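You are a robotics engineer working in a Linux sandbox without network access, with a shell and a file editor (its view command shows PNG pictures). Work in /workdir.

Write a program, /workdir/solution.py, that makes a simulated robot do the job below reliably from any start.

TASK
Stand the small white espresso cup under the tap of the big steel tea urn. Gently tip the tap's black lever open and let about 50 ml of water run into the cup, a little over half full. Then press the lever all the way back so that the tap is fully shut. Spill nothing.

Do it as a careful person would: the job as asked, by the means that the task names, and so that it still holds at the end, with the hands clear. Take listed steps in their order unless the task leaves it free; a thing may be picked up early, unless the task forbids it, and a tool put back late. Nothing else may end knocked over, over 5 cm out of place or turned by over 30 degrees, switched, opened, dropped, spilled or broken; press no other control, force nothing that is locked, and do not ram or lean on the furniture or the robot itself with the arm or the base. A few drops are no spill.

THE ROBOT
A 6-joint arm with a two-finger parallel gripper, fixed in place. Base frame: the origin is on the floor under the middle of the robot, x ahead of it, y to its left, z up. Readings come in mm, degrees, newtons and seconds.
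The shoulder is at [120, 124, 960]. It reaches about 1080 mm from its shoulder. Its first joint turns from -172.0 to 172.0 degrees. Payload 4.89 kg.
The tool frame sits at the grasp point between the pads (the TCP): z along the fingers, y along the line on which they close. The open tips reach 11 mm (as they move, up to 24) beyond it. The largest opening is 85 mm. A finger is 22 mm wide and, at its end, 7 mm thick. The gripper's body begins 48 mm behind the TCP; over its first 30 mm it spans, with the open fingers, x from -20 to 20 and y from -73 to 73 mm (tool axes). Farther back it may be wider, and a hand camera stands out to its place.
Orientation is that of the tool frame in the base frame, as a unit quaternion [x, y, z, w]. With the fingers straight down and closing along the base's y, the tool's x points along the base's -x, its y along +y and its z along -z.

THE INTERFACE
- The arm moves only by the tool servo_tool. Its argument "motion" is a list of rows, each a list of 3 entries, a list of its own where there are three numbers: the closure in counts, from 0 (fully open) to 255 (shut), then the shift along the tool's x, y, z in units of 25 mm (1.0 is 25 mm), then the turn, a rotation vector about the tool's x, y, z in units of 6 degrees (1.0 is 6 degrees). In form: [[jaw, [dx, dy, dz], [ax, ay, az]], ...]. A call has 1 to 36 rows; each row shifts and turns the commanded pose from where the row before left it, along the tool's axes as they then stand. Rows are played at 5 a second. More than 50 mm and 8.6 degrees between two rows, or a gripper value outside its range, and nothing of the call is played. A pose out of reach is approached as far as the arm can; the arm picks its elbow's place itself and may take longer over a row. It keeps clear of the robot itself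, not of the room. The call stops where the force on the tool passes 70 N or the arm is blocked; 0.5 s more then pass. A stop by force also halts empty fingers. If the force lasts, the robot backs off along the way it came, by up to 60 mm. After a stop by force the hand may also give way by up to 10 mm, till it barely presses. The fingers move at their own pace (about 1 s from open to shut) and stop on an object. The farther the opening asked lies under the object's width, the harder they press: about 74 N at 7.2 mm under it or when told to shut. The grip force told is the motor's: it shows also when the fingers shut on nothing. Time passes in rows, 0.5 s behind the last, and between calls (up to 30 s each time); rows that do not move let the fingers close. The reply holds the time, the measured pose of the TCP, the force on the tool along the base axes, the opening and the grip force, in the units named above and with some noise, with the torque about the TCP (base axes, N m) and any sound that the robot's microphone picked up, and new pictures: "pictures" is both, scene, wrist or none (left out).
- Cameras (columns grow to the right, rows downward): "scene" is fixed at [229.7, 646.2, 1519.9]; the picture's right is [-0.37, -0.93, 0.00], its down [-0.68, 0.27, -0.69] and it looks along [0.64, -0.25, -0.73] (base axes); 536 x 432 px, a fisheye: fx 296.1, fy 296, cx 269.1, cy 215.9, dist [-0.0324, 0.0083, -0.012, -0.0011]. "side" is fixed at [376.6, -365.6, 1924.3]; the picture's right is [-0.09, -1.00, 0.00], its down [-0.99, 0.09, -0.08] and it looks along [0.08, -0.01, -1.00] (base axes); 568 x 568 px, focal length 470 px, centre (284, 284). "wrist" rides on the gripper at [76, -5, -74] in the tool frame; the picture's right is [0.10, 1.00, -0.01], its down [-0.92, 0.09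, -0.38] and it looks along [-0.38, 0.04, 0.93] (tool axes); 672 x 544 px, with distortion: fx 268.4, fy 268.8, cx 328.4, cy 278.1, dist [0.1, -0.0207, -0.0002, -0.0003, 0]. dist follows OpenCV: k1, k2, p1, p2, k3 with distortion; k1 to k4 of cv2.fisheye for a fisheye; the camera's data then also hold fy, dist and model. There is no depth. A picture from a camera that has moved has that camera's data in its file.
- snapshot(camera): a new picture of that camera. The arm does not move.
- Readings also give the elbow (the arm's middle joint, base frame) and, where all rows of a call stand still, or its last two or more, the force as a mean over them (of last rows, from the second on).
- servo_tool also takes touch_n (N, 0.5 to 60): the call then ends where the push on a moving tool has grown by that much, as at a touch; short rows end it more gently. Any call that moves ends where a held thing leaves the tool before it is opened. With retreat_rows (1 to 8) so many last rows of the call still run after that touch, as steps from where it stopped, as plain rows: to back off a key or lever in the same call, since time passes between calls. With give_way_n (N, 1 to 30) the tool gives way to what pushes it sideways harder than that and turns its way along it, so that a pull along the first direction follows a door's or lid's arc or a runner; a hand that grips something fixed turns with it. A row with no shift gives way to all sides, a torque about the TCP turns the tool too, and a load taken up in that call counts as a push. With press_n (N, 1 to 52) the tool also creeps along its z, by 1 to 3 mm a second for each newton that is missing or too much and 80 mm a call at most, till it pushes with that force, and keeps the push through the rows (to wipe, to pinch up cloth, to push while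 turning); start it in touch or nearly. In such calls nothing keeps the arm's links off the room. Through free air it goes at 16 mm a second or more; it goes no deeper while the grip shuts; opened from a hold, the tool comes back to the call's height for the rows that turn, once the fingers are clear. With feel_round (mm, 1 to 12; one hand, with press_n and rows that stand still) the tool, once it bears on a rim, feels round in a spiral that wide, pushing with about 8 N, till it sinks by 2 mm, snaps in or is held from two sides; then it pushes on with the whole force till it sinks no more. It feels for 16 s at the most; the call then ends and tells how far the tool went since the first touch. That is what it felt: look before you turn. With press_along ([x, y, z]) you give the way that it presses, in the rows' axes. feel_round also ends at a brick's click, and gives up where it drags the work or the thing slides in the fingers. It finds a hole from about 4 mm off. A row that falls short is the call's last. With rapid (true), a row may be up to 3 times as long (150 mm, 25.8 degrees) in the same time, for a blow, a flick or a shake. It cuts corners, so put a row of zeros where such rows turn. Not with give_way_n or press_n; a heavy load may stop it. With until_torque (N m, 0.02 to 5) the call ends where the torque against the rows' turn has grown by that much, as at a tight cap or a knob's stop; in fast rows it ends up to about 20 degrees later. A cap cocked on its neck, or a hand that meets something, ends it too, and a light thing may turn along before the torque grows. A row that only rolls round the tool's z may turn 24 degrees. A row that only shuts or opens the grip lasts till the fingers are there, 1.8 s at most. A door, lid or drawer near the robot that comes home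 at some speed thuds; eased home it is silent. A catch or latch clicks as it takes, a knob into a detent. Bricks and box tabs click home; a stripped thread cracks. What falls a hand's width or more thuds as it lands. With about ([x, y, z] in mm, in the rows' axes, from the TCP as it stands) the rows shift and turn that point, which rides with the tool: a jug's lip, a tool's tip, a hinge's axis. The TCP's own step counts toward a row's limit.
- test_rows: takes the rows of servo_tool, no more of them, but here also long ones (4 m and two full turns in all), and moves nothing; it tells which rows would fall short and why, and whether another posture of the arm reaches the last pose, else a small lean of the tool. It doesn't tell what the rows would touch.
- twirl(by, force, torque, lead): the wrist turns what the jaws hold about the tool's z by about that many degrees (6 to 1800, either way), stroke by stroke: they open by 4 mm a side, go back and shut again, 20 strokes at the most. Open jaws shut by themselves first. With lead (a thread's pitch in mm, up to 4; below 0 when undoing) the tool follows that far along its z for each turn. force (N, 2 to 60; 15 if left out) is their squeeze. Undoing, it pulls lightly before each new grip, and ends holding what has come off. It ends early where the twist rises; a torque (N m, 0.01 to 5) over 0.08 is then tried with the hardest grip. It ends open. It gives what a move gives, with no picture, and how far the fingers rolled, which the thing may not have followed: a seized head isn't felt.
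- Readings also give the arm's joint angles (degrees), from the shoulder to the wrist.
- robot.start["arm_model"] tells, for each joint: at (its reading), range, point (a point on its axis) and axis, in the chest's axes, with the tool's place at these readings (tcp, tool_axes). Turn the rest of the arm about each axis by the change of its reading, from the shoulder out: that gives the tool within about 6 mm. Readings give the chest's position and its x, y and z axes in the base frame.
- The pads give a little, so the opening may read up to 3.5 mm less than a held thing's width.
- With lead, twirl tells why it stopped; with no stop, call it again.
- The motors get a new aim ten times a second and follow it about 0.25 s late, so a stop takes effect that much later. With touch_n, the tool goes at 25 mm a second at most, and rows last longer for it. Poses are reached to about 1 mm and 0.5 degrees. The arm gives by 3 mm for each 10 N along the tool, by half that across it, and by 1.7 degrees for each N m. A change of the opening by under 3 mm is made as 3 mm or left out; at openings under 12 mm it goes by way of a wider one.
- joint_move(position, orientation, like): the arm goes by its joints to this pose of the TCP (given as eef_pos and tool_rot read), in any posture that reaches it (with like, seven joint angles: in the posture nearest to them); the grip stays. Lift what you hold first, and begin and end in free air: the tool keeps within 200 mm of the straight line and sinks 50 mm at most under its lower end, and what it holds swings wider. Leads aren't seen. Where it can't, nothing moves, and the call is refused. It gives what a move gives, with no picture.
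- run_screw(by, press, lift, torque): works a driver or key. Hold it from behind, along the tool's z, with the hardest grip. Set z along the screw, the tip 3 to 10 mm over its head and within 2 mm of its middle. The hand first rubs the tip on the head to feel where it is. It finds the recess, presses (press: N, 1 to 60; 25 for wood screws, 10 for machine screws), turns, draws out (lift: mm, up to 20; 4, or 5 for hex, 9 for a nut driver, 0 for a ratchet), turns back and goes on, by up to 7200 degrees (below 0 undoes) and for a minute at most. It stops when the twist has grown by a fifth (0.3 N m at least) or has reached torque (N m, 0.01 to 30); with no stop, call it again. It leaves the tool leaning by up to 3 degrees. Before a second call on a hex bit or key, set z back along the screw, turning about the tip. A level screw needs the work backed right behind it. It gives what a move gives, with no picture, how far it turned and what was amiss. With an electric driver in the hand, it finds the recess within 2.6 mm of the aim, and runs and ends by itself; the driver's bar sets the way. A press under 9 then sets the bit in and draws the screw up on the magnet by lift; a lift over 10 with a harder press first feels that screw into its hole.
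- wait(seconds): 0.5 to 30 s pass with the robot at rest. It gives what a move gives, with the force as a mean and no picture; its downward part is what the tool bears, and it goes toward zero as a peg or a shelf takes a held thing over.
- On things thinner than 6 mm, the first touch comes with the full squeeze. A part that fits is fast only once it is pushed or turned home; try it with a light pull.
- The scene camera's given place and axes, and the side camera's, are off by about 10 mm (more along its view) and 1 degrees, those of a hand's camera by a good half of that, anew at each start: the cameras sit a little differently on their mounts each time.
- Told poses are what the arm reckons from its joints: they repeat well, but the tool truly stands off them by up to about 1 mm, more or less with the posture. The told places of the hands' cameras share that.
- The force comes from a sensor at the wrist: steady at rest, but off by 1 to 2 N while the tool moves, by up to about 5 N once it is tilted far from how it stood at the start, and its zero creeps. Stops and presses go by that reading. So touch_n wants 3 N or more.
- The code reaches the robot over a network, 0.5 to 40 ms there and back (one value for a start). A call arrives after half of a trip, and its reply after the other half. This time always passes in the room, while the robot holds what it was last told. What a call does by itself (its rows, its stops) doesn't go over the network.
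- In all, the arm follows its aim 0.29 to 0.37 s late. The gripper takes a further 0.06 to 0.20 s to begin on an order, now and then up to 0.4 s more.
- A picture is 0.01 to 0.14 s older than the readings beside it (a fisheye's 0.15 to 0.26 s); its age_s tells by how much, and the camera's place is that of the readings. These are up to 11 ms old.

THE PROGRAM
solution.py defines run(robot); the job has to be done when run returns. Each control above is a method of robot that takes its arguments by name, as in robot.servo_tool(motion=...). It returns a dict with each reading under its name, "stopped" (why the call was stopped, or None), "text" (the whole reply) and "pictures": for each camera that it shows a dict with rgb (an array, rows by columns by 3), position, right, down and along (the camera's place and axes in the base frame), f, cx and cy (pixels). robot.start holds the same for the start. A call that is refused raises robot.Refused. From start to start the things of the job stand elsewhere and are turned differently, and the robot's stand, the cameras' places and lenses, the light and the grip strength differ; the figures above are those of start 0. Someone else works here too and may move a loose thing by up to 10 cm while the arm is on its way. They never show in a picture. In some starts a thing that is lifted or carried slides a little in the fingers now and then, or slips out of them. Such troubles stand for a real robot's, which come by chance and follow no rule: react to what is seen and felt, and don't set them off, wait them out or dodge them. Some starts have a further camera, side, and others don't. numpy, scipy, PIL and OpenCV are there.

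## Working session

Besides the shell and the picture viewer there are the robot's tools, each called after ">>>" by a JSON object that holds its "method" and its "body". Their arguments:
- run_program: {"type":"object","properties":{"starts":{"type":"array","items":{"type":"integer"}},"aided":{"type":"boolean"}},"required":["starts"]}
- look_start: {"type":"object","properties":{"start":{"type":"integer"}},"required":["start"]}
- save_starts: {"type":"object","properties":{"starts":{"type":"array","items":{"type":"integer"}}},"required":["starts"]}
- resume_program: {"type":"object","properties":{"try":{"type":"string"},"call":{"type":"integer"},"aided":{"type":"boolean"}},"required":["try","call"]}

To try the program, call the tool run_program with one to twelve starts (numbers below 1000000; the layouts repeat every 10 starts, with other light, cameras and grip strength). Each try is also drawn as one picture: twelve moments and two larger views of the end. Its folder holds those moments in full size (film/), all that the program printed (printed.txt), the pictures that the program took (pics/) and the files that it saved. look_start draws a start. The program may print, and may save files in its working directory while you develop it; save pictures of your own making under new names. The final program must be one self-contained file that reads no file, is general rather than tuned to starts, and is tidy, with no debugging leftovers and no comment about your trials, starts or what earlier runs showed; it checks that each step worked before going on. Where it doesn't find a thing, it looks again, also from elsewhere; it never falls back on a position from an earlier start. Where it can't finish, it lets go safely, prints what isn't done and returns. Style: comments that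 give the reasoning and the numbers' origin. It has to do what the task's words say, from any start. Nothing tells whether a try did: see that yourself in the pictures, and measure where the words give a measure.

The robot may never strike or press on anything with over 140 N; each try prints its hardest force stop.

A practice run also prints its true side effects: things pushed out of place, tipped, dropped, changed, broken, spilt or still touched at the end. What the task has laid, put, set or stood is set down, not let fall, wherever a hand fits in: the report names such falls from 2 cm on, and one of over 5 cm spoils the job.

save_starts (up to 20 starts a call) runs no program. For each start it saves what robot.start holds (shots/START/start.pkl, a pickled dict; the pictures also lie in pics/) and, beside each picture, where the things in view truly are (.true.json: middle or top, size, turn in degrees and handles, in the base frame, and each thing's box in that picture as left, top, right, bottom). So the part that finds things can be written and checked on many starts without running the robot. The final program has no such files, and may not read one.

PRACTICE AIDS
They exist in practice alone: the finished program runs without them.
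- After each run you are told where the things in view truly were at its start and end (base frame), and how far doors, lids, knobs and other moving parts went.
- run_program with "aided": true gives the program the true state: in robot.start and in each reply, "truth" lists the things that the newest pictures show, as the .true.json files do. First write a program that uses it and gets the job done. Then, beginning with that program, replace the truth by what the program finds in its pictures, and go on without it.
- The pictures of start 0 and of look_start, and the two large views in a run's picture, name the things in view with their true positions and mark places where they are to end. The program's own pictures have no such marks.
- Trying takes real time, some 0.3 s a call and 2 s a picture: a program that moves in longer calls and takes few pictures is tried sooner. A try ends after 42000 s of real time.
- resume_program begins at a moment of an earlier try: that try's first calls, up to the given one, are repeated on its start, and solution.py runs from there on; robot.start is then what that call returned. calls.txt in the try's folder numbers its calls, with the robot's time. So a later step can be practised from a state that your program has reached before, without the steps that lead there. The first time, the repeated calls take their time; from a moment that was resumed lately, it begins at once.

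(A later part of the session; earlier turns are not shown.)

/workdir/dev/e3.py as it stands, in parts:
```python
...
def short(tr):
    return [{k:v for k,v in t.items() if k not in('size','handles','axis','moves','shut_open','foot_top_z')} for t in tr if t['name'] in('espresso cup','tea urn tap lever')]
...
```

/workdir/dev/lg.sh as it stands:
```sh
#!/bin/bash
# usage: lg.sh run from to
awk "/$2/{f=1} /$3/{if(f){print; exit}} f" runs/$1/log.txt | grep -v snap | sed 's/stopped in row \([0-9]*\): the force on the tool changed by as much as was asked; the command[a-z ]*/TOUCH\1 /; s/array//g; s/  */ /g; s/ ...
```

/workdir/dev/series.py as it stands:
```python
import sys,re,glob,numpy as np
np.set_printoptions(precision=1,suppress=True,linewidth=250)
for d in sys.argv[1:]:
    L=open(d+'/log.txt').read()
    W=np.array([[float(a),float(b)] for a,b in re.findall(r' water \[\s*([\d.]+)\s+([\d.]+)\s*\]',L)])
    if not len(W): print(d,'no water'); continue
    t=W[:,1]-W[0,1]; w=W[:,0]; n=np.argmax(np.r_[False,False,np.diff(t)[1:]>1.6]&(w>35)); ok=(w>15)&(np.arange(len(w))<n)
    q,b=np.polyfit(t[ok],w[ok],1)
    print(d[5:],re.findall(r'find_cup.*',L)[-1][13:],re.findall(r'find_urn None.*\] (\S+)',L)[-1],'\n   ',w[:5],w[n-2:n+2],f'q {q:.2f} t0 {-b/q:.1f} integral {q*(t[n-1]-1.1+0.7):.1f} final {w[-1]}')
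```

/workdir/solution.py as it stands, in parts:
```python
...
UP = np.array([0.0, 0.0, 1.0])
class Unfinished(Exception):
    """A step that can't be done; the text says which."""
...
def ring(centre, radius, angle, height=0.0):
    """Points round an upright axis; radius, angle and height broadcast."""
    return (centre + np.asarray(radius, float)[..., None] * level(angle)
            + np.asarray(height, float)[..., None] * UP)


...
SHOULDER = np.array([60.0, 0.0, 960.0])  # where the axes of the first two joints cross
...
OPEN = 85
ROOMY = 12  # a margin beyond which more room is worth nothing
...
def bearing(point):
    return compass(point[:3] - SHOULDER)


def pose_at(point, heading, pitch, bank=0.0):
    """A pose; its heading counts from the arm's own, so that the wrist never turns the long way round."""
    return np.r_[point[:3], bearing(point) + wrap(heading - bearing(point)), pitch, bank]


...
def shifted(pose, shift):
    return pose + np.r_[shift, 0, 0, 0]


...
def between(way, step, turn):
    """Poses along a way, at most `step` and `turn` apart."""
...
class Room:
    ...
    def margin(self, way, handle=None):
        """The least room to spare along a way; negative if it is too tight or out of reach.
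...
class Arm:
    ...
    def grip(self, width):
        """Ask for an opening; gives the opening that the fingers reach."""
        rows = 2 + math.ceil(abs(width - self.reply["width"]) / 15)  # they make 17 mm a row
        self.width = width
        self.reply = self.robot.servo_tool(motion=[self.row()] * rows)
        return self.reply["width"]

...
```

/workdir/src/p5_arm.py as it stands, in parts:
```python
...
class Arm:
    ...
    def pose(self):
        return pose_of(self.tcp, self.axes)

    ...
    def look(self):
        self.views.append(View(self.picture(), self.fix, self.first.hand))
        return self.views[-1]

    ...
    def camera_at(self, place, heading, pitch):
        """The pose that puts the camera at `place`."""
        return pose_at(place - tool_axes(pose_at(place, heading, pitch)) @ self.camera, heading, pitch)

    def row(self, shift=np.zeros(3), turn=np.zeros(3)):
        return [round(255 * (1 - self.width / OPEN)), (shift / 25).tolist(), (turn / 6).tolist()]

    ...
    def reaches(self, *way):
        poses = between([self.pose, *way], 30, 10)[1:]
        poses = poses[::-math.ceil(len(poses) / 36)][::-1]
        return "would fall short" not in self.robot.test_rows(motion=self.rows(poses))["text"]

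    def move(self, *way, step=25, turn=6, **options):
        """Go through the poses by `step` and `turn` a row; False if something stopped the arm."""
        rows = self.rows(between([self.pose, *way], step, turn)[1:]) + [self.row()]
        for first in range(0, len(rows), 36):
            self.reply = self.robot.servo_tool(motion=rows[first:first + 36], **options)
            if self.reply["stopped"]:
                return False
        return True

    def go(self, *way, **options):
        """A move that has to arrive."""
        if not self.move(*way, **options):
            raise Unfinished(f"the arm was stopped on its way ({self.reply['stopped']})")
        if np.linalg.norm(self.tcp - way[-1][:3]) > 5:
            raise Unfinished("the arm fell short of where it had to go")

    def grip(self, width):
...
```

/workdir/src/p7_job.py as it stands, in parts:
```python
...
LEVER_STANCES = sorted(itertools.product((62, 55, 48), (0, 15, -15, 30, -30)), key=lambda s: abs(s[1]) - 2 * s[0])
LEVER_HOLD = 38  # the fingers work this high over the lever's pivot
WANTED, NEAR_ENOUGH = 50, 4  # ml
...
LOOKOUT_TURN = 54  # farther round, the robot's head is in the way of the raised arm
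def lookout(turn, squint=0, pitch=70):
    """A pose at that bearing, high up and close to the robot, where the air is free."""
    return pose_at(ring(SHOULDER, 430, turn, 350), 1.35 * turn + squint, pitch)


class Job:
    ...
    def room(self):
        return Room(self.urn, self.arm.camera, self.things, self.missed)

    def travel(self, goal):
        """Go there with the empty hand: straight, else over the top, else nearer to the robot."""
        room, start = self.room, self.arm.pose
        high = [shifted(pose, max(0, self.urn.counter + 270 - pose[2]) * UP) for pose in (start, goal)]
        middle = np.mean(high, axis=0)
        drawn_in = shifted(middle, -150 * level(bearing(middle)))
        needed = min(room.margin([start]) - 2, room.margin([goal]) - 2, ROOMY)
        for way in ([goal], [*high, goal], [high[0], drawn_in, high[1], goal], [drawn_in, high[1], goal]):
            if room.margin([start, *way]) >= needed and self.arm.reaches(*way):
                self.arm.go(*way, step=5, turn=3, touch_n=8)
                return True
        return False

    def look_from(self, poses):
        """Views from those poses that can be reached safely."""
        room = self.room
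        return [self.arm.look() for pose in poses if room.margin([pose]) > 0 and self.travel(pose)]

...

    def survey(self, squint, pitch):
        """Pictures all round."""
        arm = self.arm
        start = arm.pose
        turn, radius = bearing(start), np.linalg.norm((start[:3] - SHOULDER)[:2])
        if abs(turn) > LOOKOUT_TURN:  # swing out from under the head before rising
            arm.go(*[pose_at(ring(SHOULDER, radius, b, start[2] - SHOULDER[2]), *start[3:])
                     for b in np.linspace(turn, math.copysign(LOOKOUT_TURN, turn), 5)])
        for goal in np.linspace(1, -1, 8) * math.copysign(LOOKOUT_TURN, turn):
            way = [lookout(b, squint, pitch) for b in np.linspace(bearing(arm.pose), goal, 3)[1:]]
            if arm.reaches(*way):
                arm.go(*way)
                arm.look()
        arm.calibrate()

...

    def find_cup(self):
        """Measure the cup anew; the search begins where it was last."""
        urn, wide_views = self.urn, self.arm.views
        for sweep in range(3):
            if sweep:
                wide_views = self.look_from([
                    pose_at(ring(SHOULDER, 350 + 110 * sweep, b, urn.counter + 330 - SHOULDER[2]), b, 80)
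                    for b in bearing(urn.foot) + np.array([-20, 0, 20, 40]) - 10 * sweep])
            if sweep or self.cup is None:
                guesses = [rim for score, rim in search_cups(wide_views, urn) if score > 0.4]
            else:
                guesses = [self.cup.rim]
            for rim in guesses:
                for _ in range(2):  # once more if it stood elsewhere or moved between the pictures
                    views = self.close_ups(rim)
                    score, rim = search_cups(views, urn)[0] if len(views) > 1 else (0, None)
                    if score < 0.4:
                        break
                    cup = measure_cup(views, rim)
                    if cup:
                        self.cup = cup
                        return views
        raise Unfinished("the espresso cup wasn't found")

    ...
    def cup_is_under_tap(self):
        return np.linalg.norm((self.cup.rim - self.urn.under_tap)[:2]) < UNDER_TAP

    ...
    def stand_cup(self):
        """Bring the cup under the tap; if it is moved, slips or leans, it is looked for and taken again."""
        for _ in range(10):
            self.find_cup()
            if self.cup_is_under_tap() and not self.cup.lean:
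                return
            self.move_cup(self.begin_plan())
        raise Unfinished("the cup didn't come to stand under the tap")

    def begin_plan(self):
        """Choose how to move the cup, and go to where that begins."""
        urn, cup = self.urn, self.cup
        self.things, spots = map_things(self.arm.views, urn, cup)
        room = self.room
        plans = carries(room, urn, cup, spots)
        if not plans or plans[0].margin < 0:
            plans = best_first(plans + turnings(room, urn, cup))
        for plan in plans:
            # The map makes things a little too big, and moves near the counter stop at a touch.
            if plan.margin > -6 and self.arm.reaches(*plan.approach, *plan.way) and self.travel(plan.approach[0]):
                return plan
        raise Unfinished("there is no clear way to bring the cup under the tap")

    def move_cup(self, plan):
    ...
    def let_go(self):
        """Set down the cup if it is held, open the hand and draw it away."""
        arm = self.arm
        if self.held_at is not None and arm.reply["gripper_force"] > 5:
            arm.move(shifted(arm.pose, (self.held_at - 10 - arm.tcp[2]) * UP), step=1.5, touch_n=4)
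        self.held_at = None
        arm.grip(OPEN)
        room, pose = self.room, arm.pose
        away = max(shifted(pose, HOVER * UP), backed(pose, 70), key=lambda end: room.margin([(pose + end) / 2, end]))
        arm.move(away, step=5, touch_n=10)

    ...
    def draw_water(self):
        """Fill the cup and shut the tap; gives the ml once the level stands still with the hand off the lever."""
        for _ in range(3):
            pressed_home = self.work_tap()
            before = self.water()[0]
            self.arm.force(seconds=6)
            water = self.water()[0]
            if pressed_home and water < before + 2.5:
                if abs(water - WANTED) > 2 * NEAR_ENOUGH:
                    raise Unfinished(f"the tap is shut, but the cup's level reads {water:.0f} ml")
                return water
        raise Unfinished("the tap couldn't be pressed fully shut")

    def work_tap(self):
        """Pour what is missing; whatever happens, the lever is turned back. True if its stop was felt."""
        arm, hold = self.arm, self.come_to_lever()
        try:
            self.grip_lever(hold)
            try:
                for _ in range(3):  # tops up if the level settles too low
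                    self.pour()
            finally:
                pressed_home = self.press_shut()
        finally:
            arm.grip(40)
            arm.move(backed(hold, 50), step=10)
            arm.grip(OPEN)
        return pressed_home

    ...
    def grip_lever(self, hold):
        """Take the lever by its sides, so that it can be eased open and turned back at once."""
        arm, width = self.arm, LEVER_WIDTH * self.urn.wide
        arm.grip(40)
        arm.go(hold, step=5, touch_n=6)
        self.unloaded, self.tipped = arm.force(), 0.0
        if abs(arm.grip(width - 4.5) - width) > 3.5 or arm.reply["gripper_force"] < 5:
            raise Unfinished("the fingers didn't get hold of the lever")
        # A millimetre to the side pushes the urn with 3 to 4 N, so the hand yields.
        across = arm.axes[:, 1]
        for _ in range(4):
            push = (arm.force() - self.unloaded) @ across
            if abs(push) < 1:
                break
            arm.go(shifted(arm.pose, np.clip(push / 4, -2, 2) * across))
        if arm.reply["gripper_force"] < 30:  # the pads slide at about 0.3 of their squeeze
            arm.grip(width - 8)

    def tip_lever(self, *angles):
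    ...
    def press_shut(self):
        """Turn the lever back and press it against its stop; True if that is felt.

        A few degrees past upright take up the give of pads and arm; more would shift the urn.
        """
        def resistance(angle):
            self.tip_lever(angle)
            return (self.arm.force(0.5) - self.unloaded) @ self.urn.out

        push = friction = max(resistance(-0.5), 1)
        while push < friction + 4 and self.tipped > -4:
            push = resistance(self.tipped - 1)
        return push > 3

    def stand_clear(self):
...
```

```bash
cd /workdir && tail -n 5 runs/032_*/log.txt | cut -c1-330
```

```text
==> runs/032_start1/log.txt <==
[  21. -474. 1216.   -0.   90.   -0.] -94.73060722789822 475.31918749404593 [-111.1, -4.0, 0.0, 83.1, 79.2, 90.0, -111.1] [ 390.8 -500.2 1704.4]
every row is in reach
+++ +++ ... ... ... ... +++ +++ ...

==> runs/032_start107/log.txt <==
[  14. -494. 1187.    0.   90.    0.] -95.32418025031838 495.7388021932518 [-111.0, -1.6, 0.0, 85.1, 83.5, 90.1, -111.1] [ 216.7 -507.5 1517.9]
every row is in reach
+++ +++ ... +++ +++ ... +++ +++ +++

==> runs/032_start12/log.txt <==
[  -2. -474. 1209.   -0.   90.    0.] -97.43553940660334 478.3221717629238 [-113.7, -3.7, 0.0, 83.9, 80.2, 90.0, -113.7] [ 401.8 -502.5 1667.1]
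every row is in reach
+++ +++ ... ... ... ... +++ +++ ...

==> runs/032_start40/log.txt <==
[ -19. -474. 1220.    0.   90.    0.] -99.417222870016 480.3739897205093 [-115.6, -3.1, 0.0, 81.7, 78.6, 90.0, -115.6] [ 220.9 -642.8 1677.6]
would fall short: row 2, 3, 4, 5, 6, 7, 8, 9, 10, 11, 12, 13, 14, 15, 16, 17 (row 2: the arm would meet the robot's body; short by 13.0 mm and 0.0 degrees; another posture of the arm reaches the last pose)
... ... ... ... ... ... +++ ... ...

==> runs/032_start5/log.txt <==
[ -41. -559. 1229.    0.   90.    0.] -100.28679629073419 567.8271303838872 [-114.0, 9.6, 0.0, 66.8, 76.4, 90.0, -114.0] [ 402.5 -645.2 1715.7]
every row is in reach
+++ +++ +++ +++ ... ... ... ... ...

==> runs/032_start55/log.txt <==
[  18. -474. 1229.    0.   90.    0.] -95.05374442435435 475.64908283313235 [-111.4, -3.5, 0.0, 80.7, 77.2, 90.0, -111.4] [ 223.9 -647.2 1555.5]
would fall short: row 3, 4, 5, 6, 7, 8, 9, 10, 11, 12, 13, 14, 15, 16, 17 (row 3: the arm would meet the robot's body; short by 21.0 mm and 0.0 degrees; another posture of the arm reaches the last pose)
... +++ ... ... ... ... +++ +++ ...
```

```bash
cd /workdir && python - <<'E'
from dev.sub import sub
sub('src/p5_arm.py',
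('''False if something stopped the arm."""
        rows = self.rows(between([self.pose, *way], step, turn)[1:]) + [self.row()]
        for first in range(0, len(rows), 36):
            self.reply = self.robot.servo_tool(motion=rows[first:first + 36], **options)
            if self.reply["stopped"]:
                return False
        return True

    def go(self, *way, **options):
        """A move that has to arrive."""
        if not self.move(*way, **options):
            raise Unfinished(f"the arm was stopped on its way ({self.reply['stopped']})")
        if np.linalg.norm(self.tcp - way[-1][:3]) > 5:
            raise Unfinished("the arm fell short of where it had to go")
''','''False if the arm is stopped or falls short."""
        poses = between([self.pose, *way, way[-1]], step, turn)[1:]
        for part in np.split(poses, range(36, len(poses), 36)):
            self.reply = self.robot.servo_tool(motion=self.rows(part), **options)
            if self.reply["stopped"] or np.linalg.norm(self.tcp - part[-1, :3]) > 5:
                return False
        return True

    def go(self, *way, **options):
        """A move through what has to be free air; False if the arm falls short."""
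        arrived = self.move(*way, **options)
        if self.reply["stopped"]:
            raise Unfinished("the arm met something on its way")
        return arrived
'''))
sub('src/p7_job.py',
('''        room, start = self.room, self.arm.pose
        high = [shifted(pose, max(0, self.urn.counter + 270 - pose[2]) * UP) for pose in (start, goal)]
''','''        arm, room = self.arm, self.room
        high = [shifted(pose, max(0, self.urn.counter + 270 - pose[2]) * UP) for pose in (arm.pose, goal)]
'''),
('''        needed = min(room.margin([start]) - 2, room.margin([goal]) - 2, ROOMY)
''','''        needed = min(room.margin([arm.pose]) - 2, room.margin([goal]) - 2, ROOMY)
'''),
('''            if room.margin([start, *way]) >= needed and self.arm.reaches(*way):
                self.arm.go(*way, step=5, turn=3, touch_n=8)
                return True
''','''            if (room.margin([arm.pose, *way]) >= needed and arm.reaches(*way)
                    and arm.go(*way, step=5, turn=3, touch_n=8)):
                return True
'''),
('''    def survey(self, squint, pitch):
        """Pictures all round."""
        arm = self.arm
        start = arm.pose
        turn, radius = bearing(start), np.linalg.norm((start[:3] - SHOULDER)[:2])
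        if abs(turn) > LOOKOUT_TURN:  # swing out from under the head before rising
            arm.go(*[pose_at(ring(SHOULDER, radius, b, start[2] - SHOULDER[2]), *start[3:])
                     for b in np.linspace(turn, math.copysign(LOOKOUT_TURN, turn), 5)])
        for goal in np.linspace(1, -1, 8) * math.copysign(LOOKOUT_TURN, turn):
            way = [lookout(b, squint, pitch) for b in np.linspace(bearing(arm.pose), goal, 3)[1:]]
            if arm.reaches(*way):
                arm.go(*way)
                arm.look()
''','''    def swing_out(self):
        """Far to the side, the robot's head hems the arm in: find a level swing that gets past it."""
        arm, start = self.arm, self.arm.pose
        radius, height = np.linalg.norm((start[:3] - SHOULDER)[:2]), start[2] - SHOULDER[2]
        for outward, rise in sorted(itertools.product(range(-40, 81, 20), (0, -20, -40, 20)), key=np.linalg.norm):
            turn = bearing(arm.pose)
            way = [pose_at(ring(SHOULDER, radius + outward, b, height + rise), *start[3:])
                   for b in np.linspace(turn, math.copysign(LOOKOUT_TURN, turn), 5)]
            if abs(turn) < LOOKOUT_TURN + 1 or arm.reaches(*way) and arm.go(*way, touch_n=8):
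                return
        raise Unfinished("the arm can't get past the robot's head")

    def survey(self, squint, pitch):
        """Pictures all round."""
        arm = self.arm
        self.swing_out()
        for goal in np.linspace(1, -1, 8) * math.copysign(LOOKOUT_TURN, bearing(arm.pose)):
            way = [lookout(b, squint, pitch) for b in np.linspace(bearing(arm.pose), goal, 3)[1:]]
            if arm.reaches(*way) and arm.go(*way):
                arm.look()
'''),
('''        arm.go(hold, step=5, touch_n=6)
''','''        if not arm.go(hold, step=5, touch_n=6):
            raise Unfinished("the lever is out of reach")
'''),
('''    def find_cup(self):
''','''    def overviews(self, point, radius, angles):
        """Views straight down on places round a point; the angles count from the robot's side of it."""
        places = ring(np.r_[point[:2], self.urn.counter], radius, bearing(point) + 180 + np.array(angles), 290)
        return self.look_from([self.arm.camera_at(place, bearing(place), 88) for place in places])

    def find_cup(self):
'''),
('''                wide_views = self.look_from([
                    pose_at(ring(SHOULDER, 350 + 110 * sweep, b, urn.counter + 330 - SHOULDER[2]), b, 80)
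                    for b in bearing(urn.foot) + np.array([-20, 0, 20, 40]) - 10 * sweep])
''','''                wide_views = self.overviews(urn.under_tap, 160 + 130 * sweep, (-50, -25, 0, 25, 50))
'''),
('''        for _ in range(10):
            self.find_cup()
            if self.cup_is_under_tap() and not self.cup.lean:
                return
            self.move_cup(self.begin_plan())
''','''        self.overviews(self.urn.under_tap, 260, (-50, -20))  # shows the room that the wrist needs there
        for attempt in range(10):
            self.find_cup()
            if self.cup_is_under_tap() and not self.cup.lean:
                return
            self.move_cup(self.begin_plan(max(-2 * attempt, TIGHTEST)))
'''),
('''    def begin_plan(self):
        """Choose how to move the cup, and go to where that begins."""
''','''    def begin_plan(self, enough):
        """Choose how to move the cup, and go to where that begins. Without `enough` margin it is turned first."""
'''),
('plans[0].margin < 0:','plans[0].margin < enough:'),
('''            # The map makes things a little too big, and moves near the counter stop at a touch.
            if plan.margin > -6 and self.arm.reaches(*plan.approach, *plan.way) and self.travel(plan.approach[0]):
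''','''            if plan.margin >= TIGHTEST and self.arm.reaches(*plan.approach, *plan.way) and self.travel(plan.approach[0]):
'''),
('''LEVER_HOLD = 38''','''TIGHTEST = -6  # the map makes things a little too big, and moves near the counter stop at a touch
LEVER_HOLD = 38'''),
)
E
cat src/p*.py dev/tail.py > solution.py; sed -i 's/def calibrate(self):\n//' src/p5_arm.py; python -c "
import ast;ast.parse(open('solution.py').read())"; df -h /workdir | tail -1; du -sh runs; free -g | head -2
```

```text
/dev/vda        252G  5.2G   76G   7% /
3.6G	runs
               total        used        free      shared  buff/cache   available
Mem:               3           0           3           0           0           3
```

>>> {"method": "run_program", "body": {"starts": [55,40,51,39,49,44,47,52], "aided": true}}

```text
start 55: the program ran to its end; ended at 388 s after 154 calls; force stops 0; side effects: none; picture: runs/033_start55/film.png
truly, at the start (base frame, mm): espresso cup middle [449.0, -478.0, 946.0], turned -43.0 degrees; teapot lid middle [80.0, -654.0, 1050.0], turned 156.0 degrees; teapot middle [84.0, -656.0, 978.0], turned 156.0 degrees; tea bag middle [-148.0, -694.0, 925.0]
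truly, at the end (base frame, mm): espresso cup middle [536.0, -770.0, 946.0], turned -52.0 degrees
truly, parts that move: tea urn tap lever turns from 0 (shut) to 60 (open) degrees: 0 at the start, 0 to 9.7 on the way, 0 at the end; tea urn heat dial turns from 180 (shut) to 0 (open) degrees: 180 at the start, 180 to 180 on the way, 180 at the end; tea top drawer slides from 0 (shut) to 412 (open) mm: 0 at the start, 0 to 0 on the way, 0 at the end
Done: the cup holds about 50 ml, and the tap is shut.

start 40: the program ran to its end; ended at 335 s after 137 calls; force stops 0; side effects: none; picture: runs/033_start40/film.png
truly, at the start (base frame, mm): espresso cup middle [547.0, -543.0, 910.0], turned 75.0 degrees; teapot lid middle [249.0, -589.0, 1010.0], turned -154.0 degrees; tea bag middle [-59.0, -660.0, 891.0]; tea bag middle [-148.0, -663.0, 891.0]; teapot middle [252.0, -587.0, 941.0], turned -154.0 degrees; tea bag middle [-57.0, -739.0, 891.0]; tea box middle [-101.0, -740.0, 903.0], turned -178.0 degrees; tea bag middle [-145.0, -741.0, 891.0]
truly, at the end (base frame, mm): espresso cup middle [494.0, -648.0, 910.0], turned 73.0 degrees; teapot lid middle [249.0, -589.0, 1010.0], turned -154.0 degrees; tea urn tap lever middle [490.0, -666.0, 1053.0], turned to 0.0 degrees (shut 0.0, open 60.0); teapot middle [252.0, -587.0, 941.0], turned -154.0 degrees
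truly, parts that move: tea urn tap lever turns from 0 (shut) to 60 (open) degrees: 0 at the start, 0 to 8.1 on the way, 0 at the end; tea urn heat dial turns from 180 (shut) to 0 (open) degrees: 180 at the start, 180 to 180 on the way, 180 at the end; hot chocolate machine mains switch turns from 0 (shut) to 50 (open) degrees: -0 at the start, -0 to -0 on the way, -0 at the end
Done: the cup holds about 51 ml, and the tap is shut.

start 51: the program ran to its end; ended at 452 s after 176 calls; force stops 0; side effects: none; picture: runs/033_start51/film.png
truly, at the start (base frame, mm): espresso cup middle [403.0, -411.0, 933.0], turned -138.0 degrees
truly, at the end (base frame, mm): espresso cup middle [354.0, -704.0, 933.0], turned 109.0 degrees; teapot lid middle [141.0, -644.0, 1036.0], turned 160.0 degrees; tea urn tap lever middle [367.0, -729.0, 1081.0], turned to 0.0 degrees (shut 0.0, open 60.0)
truly, parts that move: tea urn tap lever turns from 0 (shut) to 60 (open) degrees: 0 at the start, 0 to 7.1 on the way, 0 at the end; tea urn heat dial turns from 180 (shut) to 0 (open) degrees: 180 at the start, 180 to 180 on the way, 180 at the end
Done: the cup holds about 49 ml, and the tap is shut.

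start 39: the program ran to its end; ended at 488 s after 184 calls; force stops 0; side effects: none; picture: runs/033_start39/film.png
truly, at the start (base frame, mm): espresso cup middle [290.0, -399.0, 924.0], turned 28.0 degrees; teapot lid middle [171.0, -556.0, 1025.0], turned -154.0 degrees; teapot middle [174.0, -554.0, 955.0], turned -154.0 degrees
truly, at the end (base frame, mm): espresso cup middle [354.0, -696.0, 924.0], turned 133.0 degrees; teapot lid middle [171.0, -556.0, 1025.0], turned -154.0 degrees; teapot middle [174.0, -554.0, 955.0], turned -154.0 degrees; tea urn tap lever middle [370.0, -714.0, 1069.0], turned to 0.0 degrees (shut 0.0, open 60.0)
truly, parts that move: tea urn tap lever turns from 0 (shut) to 60 (open) degrees: 0 at the start, 0 to 6.5 on the way, 0 at the end; tea urn heat dial turns from 180 (shut) to 0 (open) degrees: 180 at the start, 180 to 180 on the way, 180 at the end
Done: the cup holds about 47 ml, and the tap is shut.

start 49: the program ran to its end; ended at 370 s after 138 calls; force stops 0; side effects: none; picture: runs/033_start49/film.png
truly, at the start (base frame, mm): espresso cup middle [290.0, -399.0, 924.0], turned 28.0 degrees; teapot lid middle [171.0, -556.0, 1025.0], turned -154.0 degrees; teapot middle [174.0, -554.0, 955.0], turned -154.0 degrees; tea urn tap lever middle [369.0, -714.0, 1069.0], turned to 0.0 degrees (shut 0.0, open 60.0)
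truly, at the end (base frame, mm): espresso cup middle [351.0, -699.0, 924.0], turned 147.0 degrees; teapot lid middle [171.0, -556.0, 1025.0], turned -154.0 degrees; teapot middle [174.0, -554.0, 955.0], turned -154.0 degrees; tea urn tap lever middle [369.0, -714.0, 1069.0], turned to 0.0 degrees (shut 0.0, open 60.0)
truly, parts that move: tea urn tap lever turns from 0 (shut) to 60 (open) degrees: 0 at the start, 0 to 6.7 on the way, 0 at the end; tea urn heat dial turns from 180 (shut) to 0 (open) degrees: 180 at the start, 180 to 180 on the way, 180 at the end; tea top drawer slides from 0 (shut) to 400 (open) mm: 0 at the start, 0 to 0 on the way, 0 at the end
Done: the cup holds about 47 ml, and the tap is shut.

start 44: the program ran to its end; ended at 432 s after 197 calls; force stops 0; side effects: none; picture: runs/033_start44/film.png
truly, at the start (base frame, mm): espresso cup middle [803.0, -338.0, 926.0], turned 58.0 degrees; tea urn tap lever middle [517.0, -632.0, 1072.0], turned to 0.0 degrees (shut 0.0, open 60.0); teapot lid middle [183.0, -589.0, 1028.0], turned 165.0 degrees
truly, at the end (base frame, mm): espresso cup middle [519.0, -611.0, 926.0], turned 84.0 degrees; teapot lid middle [183.0, -589.0, 1028.0], turned 165.0 degrees; tea urn tap lever middle [521.0, -639.0, 1072.0], turned to 0.0 degrees (shut 0.0, open 60.0)
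truly, parts that move: tea urn tap lever turns from 0 (shut) to 60 (open) degrees: 0 at the start, 0 to 7.1 on the way, 0 at the end; tea urn heat dial turns from 180 (shut) to 0 (open) degrees: 180 at the start, 180 to 180 on the way, 180 at the end; tea top drawer slides from 0 (shut) to 400 (open) mm: 0 at the start, 0 to 0 on the way, 0 at the end
Done: the cup holds about 52 ml, and the tap is shut.

start 47: the program ran to its end; ended at 400 s after 161 calls; force stops 0; side effects: none; picture: runs/033_start47/film.png
truly, at the start (base frame, mm): espresso cup middle [329.0, -484.0, 910.0], turned 69.0 degrees
truly, at the end (base frame, mm): espresso cup middle [480.0, -660.0, 910.0], turned 64.0 degrees; teapot lid middle [126.0, -545.0, 1009.0], turned -100.0 degrees; tea urn tap lever middle [470.0, -680.0, 1052.0], turned to 0.0 degrees (shut 0.0, open 60.0)
truly, parts that move: tea urn tap lever turns from 0 (shut) to 60 (open) degrees: 0 at the start, 0 to 6 on the way, 0 at the end; tea urn heat dial turns from 180 (shut) to 0 (open) degrees: 180 at the start, 180 to 180 on the way, 180 at the end; hot chocolate machine mains switch turns from 0 (shut) to 50 (open) degrees: -0 at the start, -0 to -0 on the way, -0 at the end
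Done: the cup holds about 49 ml, and the tap is shut.

start 52: the program ran to its end; ended at 322 s after 138 calls; force stops 0; side effects: none; picture: runs/033_start52/film.png
truly, at the start (base frame, mm): espresso cup middle [642.0, -544.0, 901.0], turned -51.0 degrees; teapot lid middle [104.0, -548.0, 1001.0], turned 159.0 degrees; teapot middle [107.0, -550.0, 932.0], turned 159.0 degrees; tea urn tap lever middle [473.0, -683.0, 1044.0], turned to 0.0 degrees (shut 0.0, open 60.0)
truly, at the end (base frame, mm): espresso cup middle [458.0, -682.0, 901.0], turned -167.0 degrees; teapot lid middle [104.0, -548.0, 1001.0], turned 159.0 degrees
truly, parts that move: tea urn tap lever turns from 0 (shut) to 60 (open) degrees: 0 at the start, 0 to 7.3 on the way, -0 at the end; tea urn heat dial turns from 180 (shut) to 0 (open) degrees: 180 at the start, 180 to 180 on the way, 180 at the end; tea top drawer slides from 0 (shut) to 392 (open) mm: 0 at the start, 0 to 0 on the way, 0 at the end
Done: the cup holds about 50 ml, and the tap is shut.
```

```bash
cd /workdir; cp -r src dev/src_033; python dev/moves.py 'runs/033*'; python dev/series.py runs/033_* | grep -v ^033;  grep -H "begin_plan" runs/033_*/log.txt | sed 's/array//g; s/  */ /g; s/appr.*(\[/ /; s/runs.033_//; s/.log.txt//' | cut -c1-150; dev/lg.sh 033_start44 "stand_cup" "stand_clear" 130 | sed 's/(\[.*\])//' | grep -v " water " | awk 'NR<20 || NR>32'
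```

```text
033_start39
   held tilt 0->18 w 61.0 
   released -> 16
   held tilt 16->2 w 60.7 
033_start40
   held tilt 0->3 w 58.7 
033_start44
033_start47
   held tilt 0->18 w 58.9 
   released -> 16
   held tilt 16->2 w 58.9 
033_start49
033_start51
   held tilt 0->12 w 61.2 
   held tilt 12->10 w 61.2 
   released -> 16
   held tilt 15->2 w 61.2 
033_start52
033_start55
   held tilt 0->19 w 63.2 
   released -> 16
   held tilt 16->1 w 63.6 
    [ 0.  15.5 15.5 20.2 22.7] [45.5 47.8 49.7 46.9] q 2.41 t0 -2.1 integral 41.9 final 47.4
    [ 0.  15.6 18.2 21.9 26.9] [43.8 47.4 50.6 50.6] q 3.20 t0 -0.7 integral 43.5 final 50.6
    [ 0.  18.5 21.7 22.4 25.3] [46.2 49.4 51.3 51.3] q 2.49 t0 -3.1 integral 40.1 final 51.8
    [ 0.  14.9 16.9 19.2 20.6] [44.7 47.4 48.7 49.2] q 2.12 t0 -2.6 integral 40.5 final 48.7
    [ 0.  18.  20.7 23.6 26.2] [45.6 47.9 50.2 47. ] q 2.55 t0 -3.1 integral 39.1 final 47.0
    [ 0.  13.5 17.6 20.1 23.5] [44.8 47.6 50.5 48.1] q 2.72 t0 -1.3 integral 43.2 final 48.5
    [ 0.  14.9 16.5 18.9 22.3] [43.3 46.9 48.2 49.6] q 2.72 t0 -1.4 integral 41.9 final 49.6
    [ 0.  18.7 22.  27.3 32.2] [44.8 49.5 49.5 49.5] q 4.27 t0 -0.4 integral 46.1 final 50.0
start39:== 190.2 v19 begin_plan plan m 5.3 c 5.8 handle 145.0   361.5, -708.6, 964.5, -13.9, 52. , 0. ])] 
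start39:== 284.8 v25 begin_plan plan m -0.0 c 3.9 handle 156.0   320. , -684.2, 967.2, -21.4, 68. , 0. ])] 
start39:== 345.6 v30 begin_plan plan m 5.3 c 6.5 handle 145.0   361.5, -708.6, 964.2, -13.9, 52. , 0. ])] 
start40:== 191.9 v19 begin_plan plan m 5.2 c 3.0 handle -180.0   490.4, -656.5, 950.8, -107.9, 52. , 0. ])] 
start44:== 185.0 v19 begin_plan plan m 6.3 c 3.5 handle 145.0   513.1, -623.4, 967.7, -60.4, 52. , 0. ])] 
start47:== 174.5 v19 begin_plan plan m 5.8 c 1.5 handle -180.0   473.5, -670.2, 949.7, -113.9, 52. , 0. ])] 
start47:== 255.8 v25 begin_plan plan m 2.0 c 4.7 handle -180.0   473.5, -670.2, 953.5, -113.9, 52. , 0. ])] 
start49:== 194.0 v19 begin_plan plan m 2.6 c 6.3 handle 145.0   361.6, -709.3, 965.2, -3.9, 52. , 0. ])] 
start51:== 185.7 v19 begin_plan plan m 4.4 c 9.3 handle -145.0   364.9, -721.1, 976.1, -83. , 35. , 0. ])] 
start51:== 262.2 v25 begin_plan plan m 0.1 c 5.1 handle -145.0   354.5, -665.3, 974.8, -77.9, 44. , 0. ])] 
start51:== 321.7 v29 begin_plan plan m -0.8 c 3.0 handle -168.0   360.5, -717. , 974.4, -83. , 57. , 0. ])] 
start52:== 177.3 v19 begin_plan plan m 5.4 c 7.2 handle -40.0   478.7, -673.7, 940.4, -125.2, 52. , 0. ])] 
start55:== 176.3 v17 begin_plan plan m 6.9 c 7.8 handle 40.0   524. , -748.4, 984.7, -91.3, 46. , 0. ])] 
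start55:== 246.1 v23 begin_plan plan m 1.2 c 16.9 handle 40.0   524. , -748.4, 989.1, -91.3, 35. , 0. ])] 
== 239.5 v25 stand_cup None 
90 262.0 13 [502.8, -605.2, 1142.7] [-0.1, -0.1, 0.9] 84.8 0.0 [, 0]
93 264.4 5 [502.7, -605.2, 1142.7] [0.1, -0.2, 0.9] 40.9 0.4 [, 0]
94 267.6 12 [515.4, -626.6, 1098.6] [0.3, -0.5, 0.6] 40.9 0.2 [, 0]
95 269.2 0 [515.3, -626.6, 1098.6] [0.2, -0.5, 0.6] 40.3 0.0 
96 271.5 4 [514.7, -626.7, 1097.9] [-2.3, -1.5, 1.2] 18.0 73.4 
97 273.0 0 [514.6, -626.5, 1097.9] [-0.7, 0.3, 0.9] 18.0 73.4 
98 274.0 1 [514.6, -626.6, 1097.9] [-1.2, 0.2, 0.8] 18.0 72.4 [, 0]
99 277.1 11 [511.7, -621.6, 1096.8] [1, 1.4, 0.3] 18.0 73.2 
100 278.0 1 [511.5, -621.4, 1096.8] [-0.5, 1.6, 0.4] 18.0 72.7 [, 7.1]
101 279.1 1 [511.5, -621.3, 1096.8] [-2.1, 1.4, 0] 18.0 72.4 [, 7]
102 280.3 1 [511.4, -621.3, 1096.8] [-1.2, 1.8, 0.5] 18.0 73.1 [, 7]
103 281.4 1 [511.4, -621.3, 1096.8] [-2, 2.9, 0.3] 18.0 72.2 [, 7]
104 282.6 1 [511.4, -621.3, 1096.8] [-1.3, 1.5, -0.2] 18.0 72.7 [, 7]
105 283.7 1 [511.4, -621.3, 1096.8] [-0.7, 2, 0.4] 18.0 73.1 [, 7]
106 284.8 1 [511.4, -621.3, 1096.8] [-0.1, 3.5, 0] 18.0 72.6 [, 7]
107 286.0 1 [511.4, -621.3, 1096.8] [-2.3, 3.6, 0.6] 18.0 72.2 [, 6.9]
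108 287.1 1 [511.4, -621.3, 1096.8] [-2.4, 2.5, 0.1] 18.0 72.7 [, 7]
109 288.2 1 [511.5, -621.3, 1096.8] [-1.8, 1.6, 0] 18.0 72.8 [, 6.9]
123 303.9 2 [516.4, -629.9, 1098.3] [-0.7, 1.9, 0.9] 18.0 73.0 
124 304.9 0 [516.6, -630, 1098.3] [1.5, 0.3, 0.8] 18.0 73.1 
== 304.9 v26 press_shut False 
125 307.3 4 [516.7, -630, 1098.4] [0.5, 0, 0.6] 40.3 0.0 
126 309.4 7 [503.4, -606.8, 1142.5] [0.4, 0.3, 0.6] 40.3 0.2 
127 311.7 5 [503.5, -606.8, 1142.5] [0.7, 0, 0.7] 84.8 0.0 
== 311.7 v26 work_tap False 
128 312.7 1 [503.4, -606.8, 1142.5] [0.6, 0.4, 0.8] 84.8 0.0 [, 0]
129 319.4 0 [503.5, -606.8, 1142.5] [0.6, 0.5, 0.6] 84.8 0.0 
130 320.3 1 [503.5, -606.8, 1142.5] [0.5, 0.3, 0.4] 84.8 0.0 [, 0]
132 321.7 2 [502.9, -605.9, 1142.2] [0.3, 0.1, -0.3] 84.8 0.0 
135 324.2 5 [503, -605.9, 1142.2] [0.3, 0, -0.3] 40.0 0.1 
136 327.3 12 [515.2, -626.8, 1097.6] [-0.1, 0.6, 0.7] 40.0 0.8 
137 328.9 0 [515.2, -626.8, 1097.7] [0.3, 0.3, 1] 40.0 0.5 
138 331.2 4 [514.8, -626.8, 1097.7] [0.5, 1.1, 0.3] 18.0 72.6 
139 332.7 0 [514.8, -626.9, 1097.7] [-0.9, 3, 0.4] 18.0 72.9 
140 333.7 1 [514.7, -626.8, 1097.7] [-1, 1.1, 1] 18.0 72.6 [, 0]
141 334.8 1 [514.8, -626.9, 1097.7] [1.3, 0.3, 0.8] 18.0 72.7 [, 0]
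142 335.9 1 [514.8, -626.7, 1097.7] [0.9, 0.3, 0.9] 18.0 72.6 [, 0.1]
143 337.2 2 [515, -627, 1097.7] [0.4, -2.1, 0.9] 18.0 72.7 
144 338.2 0 [515, -627.1, 1097.8] [-2.4, 3.2, 2.8] 18.0 72.8 
145 339.4 2 [515.6, -627.9, 1097.9] [1.6, -1.4, 0.6] 18.0 72.5 
146 340.4 0 [515.7, -628.1, 1098] [2.1, -1.5, 0.9] 18.0 72.9 
147 341.5 2 [515.9, -628.2, 1098] [0, 0.7, 0.2] 18.0 72.6 
148 342.6 0 [516, -628.5, 1098] [3, -2.2, 0.5] 18.0 72.9 
149 343.7 2 [516.2, -629.5, 1097.8] [-1.6, 2.4, 0.7] 18.0 72.7 
150 344.8 0 [516.5, -630, 1097.9] [-1, -1.2, 0.2] 18.0 72.6 
151 345.9 2 [517.6, -629.6, 1098.2] [0.8, -3.6, 0.3] 18.0 72.6 
152 346.9 0 [517.8, -629.9, 1098.2] [1.4, -3, 0.4] 18.0 72.6 
== 346.9 v27 press_shut False 
153 348.9 4 [516.9, -630.1, 1097.9] [0.4, 0, 0.2] 40.3 0.1 
154 351.0 7 [503.5, -606.2, 1142.3] [0.4, -0.2, 0.6] 40.3 0.1 
155 353.5 5 [503.4, -606.3, 1142.2] [0.2, -0.4, 0.8] 85.1 0.1 
== 353.5 v27 work_tap False 
156 354.4 1 [503.4, -606.4, 1142.2] [0.4, -0.6, 0.7] 85.1 0.0 [, 0]
157 361.2 0 [503.4, -606.3, 1142.2] [0.4, -0.1, 0.2] 85.1 0.0 
158 362.1 1 [503.4, -606.3, 1142.2] [0, -0.1, 0] 85.1 0.0 [, 0]
160 363.5 2 [503.4, -606.3, 1142.2] [0.5, -0.1, 0.4] 85.1 0.0 
163 366.2 6 [503.1, -605.8, 1142.1] [-0.3, -0.1, 0.2] 40.0 0.1 
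164 369.3 12 [514.3, -626.8, 1097.7] [-0.1, 0.4, 0.5] 40.0 0.3 
165 370.9 0 [514.2, -626.8, 1097.7] [0.1, 0.5, 0.6] 40.0 0.1 
166 373.2 4 [514.7, -626.2, 1097.6] [1, 1.1, 3.7] 18.0 72.5 
167 374.7 0 [514.5, -625.9, 1097.6] [-0.3, -1.1, 2.1] 18.0 72.6 
168 375.9 2 [514.5, -625.8, 1097.6] [-2.2, 4.7, 1.5] 18.0 72.4 
169 377.4 0 [514.5, -625.8, 1097.6] [-0.4, 3.7, 3.4] 18.0 72.9 
170 378.5 2 [514.5, -625.8, 1097.6] [-2.3, 3, 2] 18.0 72.6 
171 380.1 0 [514.6, -625.9, 1097.6] [-1.7, 1.5, 4] 18.0 73.1 
172 381.2 2 [514.5, -625.8, 1097.6] [-0.5, 2.2, 4.3] 18.0 72.2 
173 382.8 0 [514.6, -625.8, 1097.6] [-1.9, 1.4, 3.4] 18.0 72.3 
174 383.9 2 [514.3, -626.3, 1097.6] [-0.3, 4.6, 2] 18.0 72.6 
175 384.8 1 [514.2, -626.4, 1097.6] [0.6, 2.8, 3.5] 18.0 72.6 [, 0]
176 385.9 1 [514, -626.8, 1097.6] [-0.3, 2.4, 3.7] 18.0 73.0 [, 0]
177 387.0 1 [513.9, -626.8, 1097.6] [-1.9, 2.5, 3.9] 18.0 72.0 [, 0]
178 388.3 2 [514, -627.1, 1097.6] [-2.1, 3.2, 4] 18.0 72.5 
179 389.4 0 [514.2, -627.3, 1097.6] [0.3, 0.4, 3] 18.0 72.5 
180 390.5 2 [514.5, -627.3, 1097.7] [-2.6, 4.5, 5.7] 18.0 73.3 
181 391.5 0 [514.6, -627.5, 1097.8] [-0.4, 4.4, 5.3] 18.0 72.3 
182 392.7 2 [515.2, -628.4, 1098.1] [0.6, -0.7, 2.8] 18.0 72.4 
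183 393.7 0 [515.2, -628.6, 1098.2] [0.6, -2.1, 2.9] 18.0 72.6 
184 394.8 2 [515.5, -629, 1098.1] [0.1, 1.3, 2.4] 18.0 73.0 
185 395.9 0 [515.7, -629.2, 1098.1] [-2.7, 4.5, 2.8] 18.0 72.3 
186 397.0 2 [515.9, -630, 1098.4] [1.3, -2.6, 1.8] 18.0 73.1 
187 398.1 0 [516, -630.2, 1098.5] [-2.5, 3.1, 5.1] 18.0 72.5 
== 398.1 v28 press_shut True 
188 401.0 4 [515.9, -630.1, 1098.5] [0.1, 0.2, 0.3] 40.3 0.5 
189 403.1 7 [503.4, -606.7, 1141.3] [0.3, 0.2, 0.1] 40.3 0.0 
190 405.7 5 [503.4, -606.7, 1141.4] [0.2, -0.2, 0.3] 85.1 0.0 
== 405.7 v28 work_tap True 
191 406.6 1 [503.4, -606.7, 1141.3] [0.2, -0.1, 0] 85.1 0.1 [, 0]
192 413.3 0 [503.4, -606.7, 1141.3] [0.4, 0.1, 0.4] 85.1 0.0 
193 414.2 1 [503.4, -606.7, 1141.4] [0.3, 0.1, 0.2] 85.1 0.0 [, 0]
== 414.2 v28 draw_water 51.76526093551096 
195 422.4 36 [409.9, -478.1, 1223.2] [0.2, -0.1, 0.4] 85.1 0.0 
196 430.4 36 [316.9, -350.7, 1309] [0.1, -0.1, -0.5] 85.1 0.1 
197 431.5 2 [314.2, -346.5, 1309.5] [-0.2, -0.6, 0] 85.1 0.1 
== 431.5 v28 stand_clear None 
```

```bash
cd /workdir && python - <<'E'
from dev.sub import sub
sub('src/p7_job.py',
('''            pressed_home = self.work_tap()
''','''            self.work_tap()
'''),
('if pressed_home and water < before + 2.5:','if water < before + 2.5:'),
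('''the lever is turned back. True if its stop was felt."""''','''the lever is turned back."""'''),
('''                pressed_home = self.press_shut()
''','''                self.press_shut()
'''),
('''            arm.grip(OPEN)
        return pressed_home
''','''            arm.grip(OPEN)
'''),
('''        if abs(arm.grip(width - 4.5) - width) > 3.5 or arm.reply["gripper_force"] < 5:
''','''        # The pads slide at about 0.3 of their squeeze, and the lever takes up to 3 N. A
        # much harder grip than that needs only makes the force readings restless.
        for squeeze in (1.5, 4.7, 8):
            arm.grip(width - squeeze)
            if arm.reply["gripper_force"] > 22:
                break
        if abs(arm.reply["width"] - width) > 5 or arm.reply["gripper_force"] < 10:
'''),
('''        if arm.reply["gripper_force"] < 30:  # the pads slide at about 0.3 of their squeeze
            arm.grip(width - 8)
''',''),
('''"""Turn the lever back and press it against its stop; True if that is felt.
''','''"""Turn the lever back and press on until its stop is felt.
'''),
('''            push = resistance(self.tipped - 1)
        return push > 3
''','''            push = resistance(self.tipped - 1)
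'''))
E
cat src/p*.py dev/tail.py > solution.py; python -c "
import ast;ast.parse(open('solution.py').read())"
for d in runs/033_* runs/031_start4[1235]; do echo -n "${d:9} "; awk '/stand_cup/{f=1} /water/{if(f)exit} f' $d/log.txt | grep -o '\] [12][0-9]\.[0-9] [0-9.]*' | sort -u -k3 -n | tr -d ']\n'; echo; done
```

```text
start39  18.1 43.8 18.1 44.1 18.1 44.5
start40  17.7 27.9 17.7 28.2 17.7 28.3 17.7 28.8 17.7 47.7 17.7 47.8
start44  18.0 72.4 18.0 73.4
start47  17.6 17.2 17.6 18.0 17.6 18.4 17.6 30.5 17.6 31.1
start49  18.0 36.0 18.0 36.6 18.0 36.8 18.0 37.3
start51  18.5 37.1 18.5 37.2 18.5 37.4
start52  17.6 17.1 17.6 17.2 17.6 28.7 17.6 29.0
start55  20.7 17.4 20.7 17.7 20.7 17.8 20.7 17.9 20.7 18.0 20.7 18.2 20.7 18.3 20.7 18.4 20.7 22.7 20.7 22.9
start41  18.4 26.2 18.4 26.4 18.4 26.5 18.4 26.6 18.4 26.8 18.4 45.4 18.4 45.6
start42  17.5 45.8 17.5 46.3 17.5 46.8
start43  18.3 27.4 18.3 28.2 18.3 47.4 18.3 47.5
start45  20.6 39.4 20.6 39.5 20.6 39.6 20.6 40.1
```

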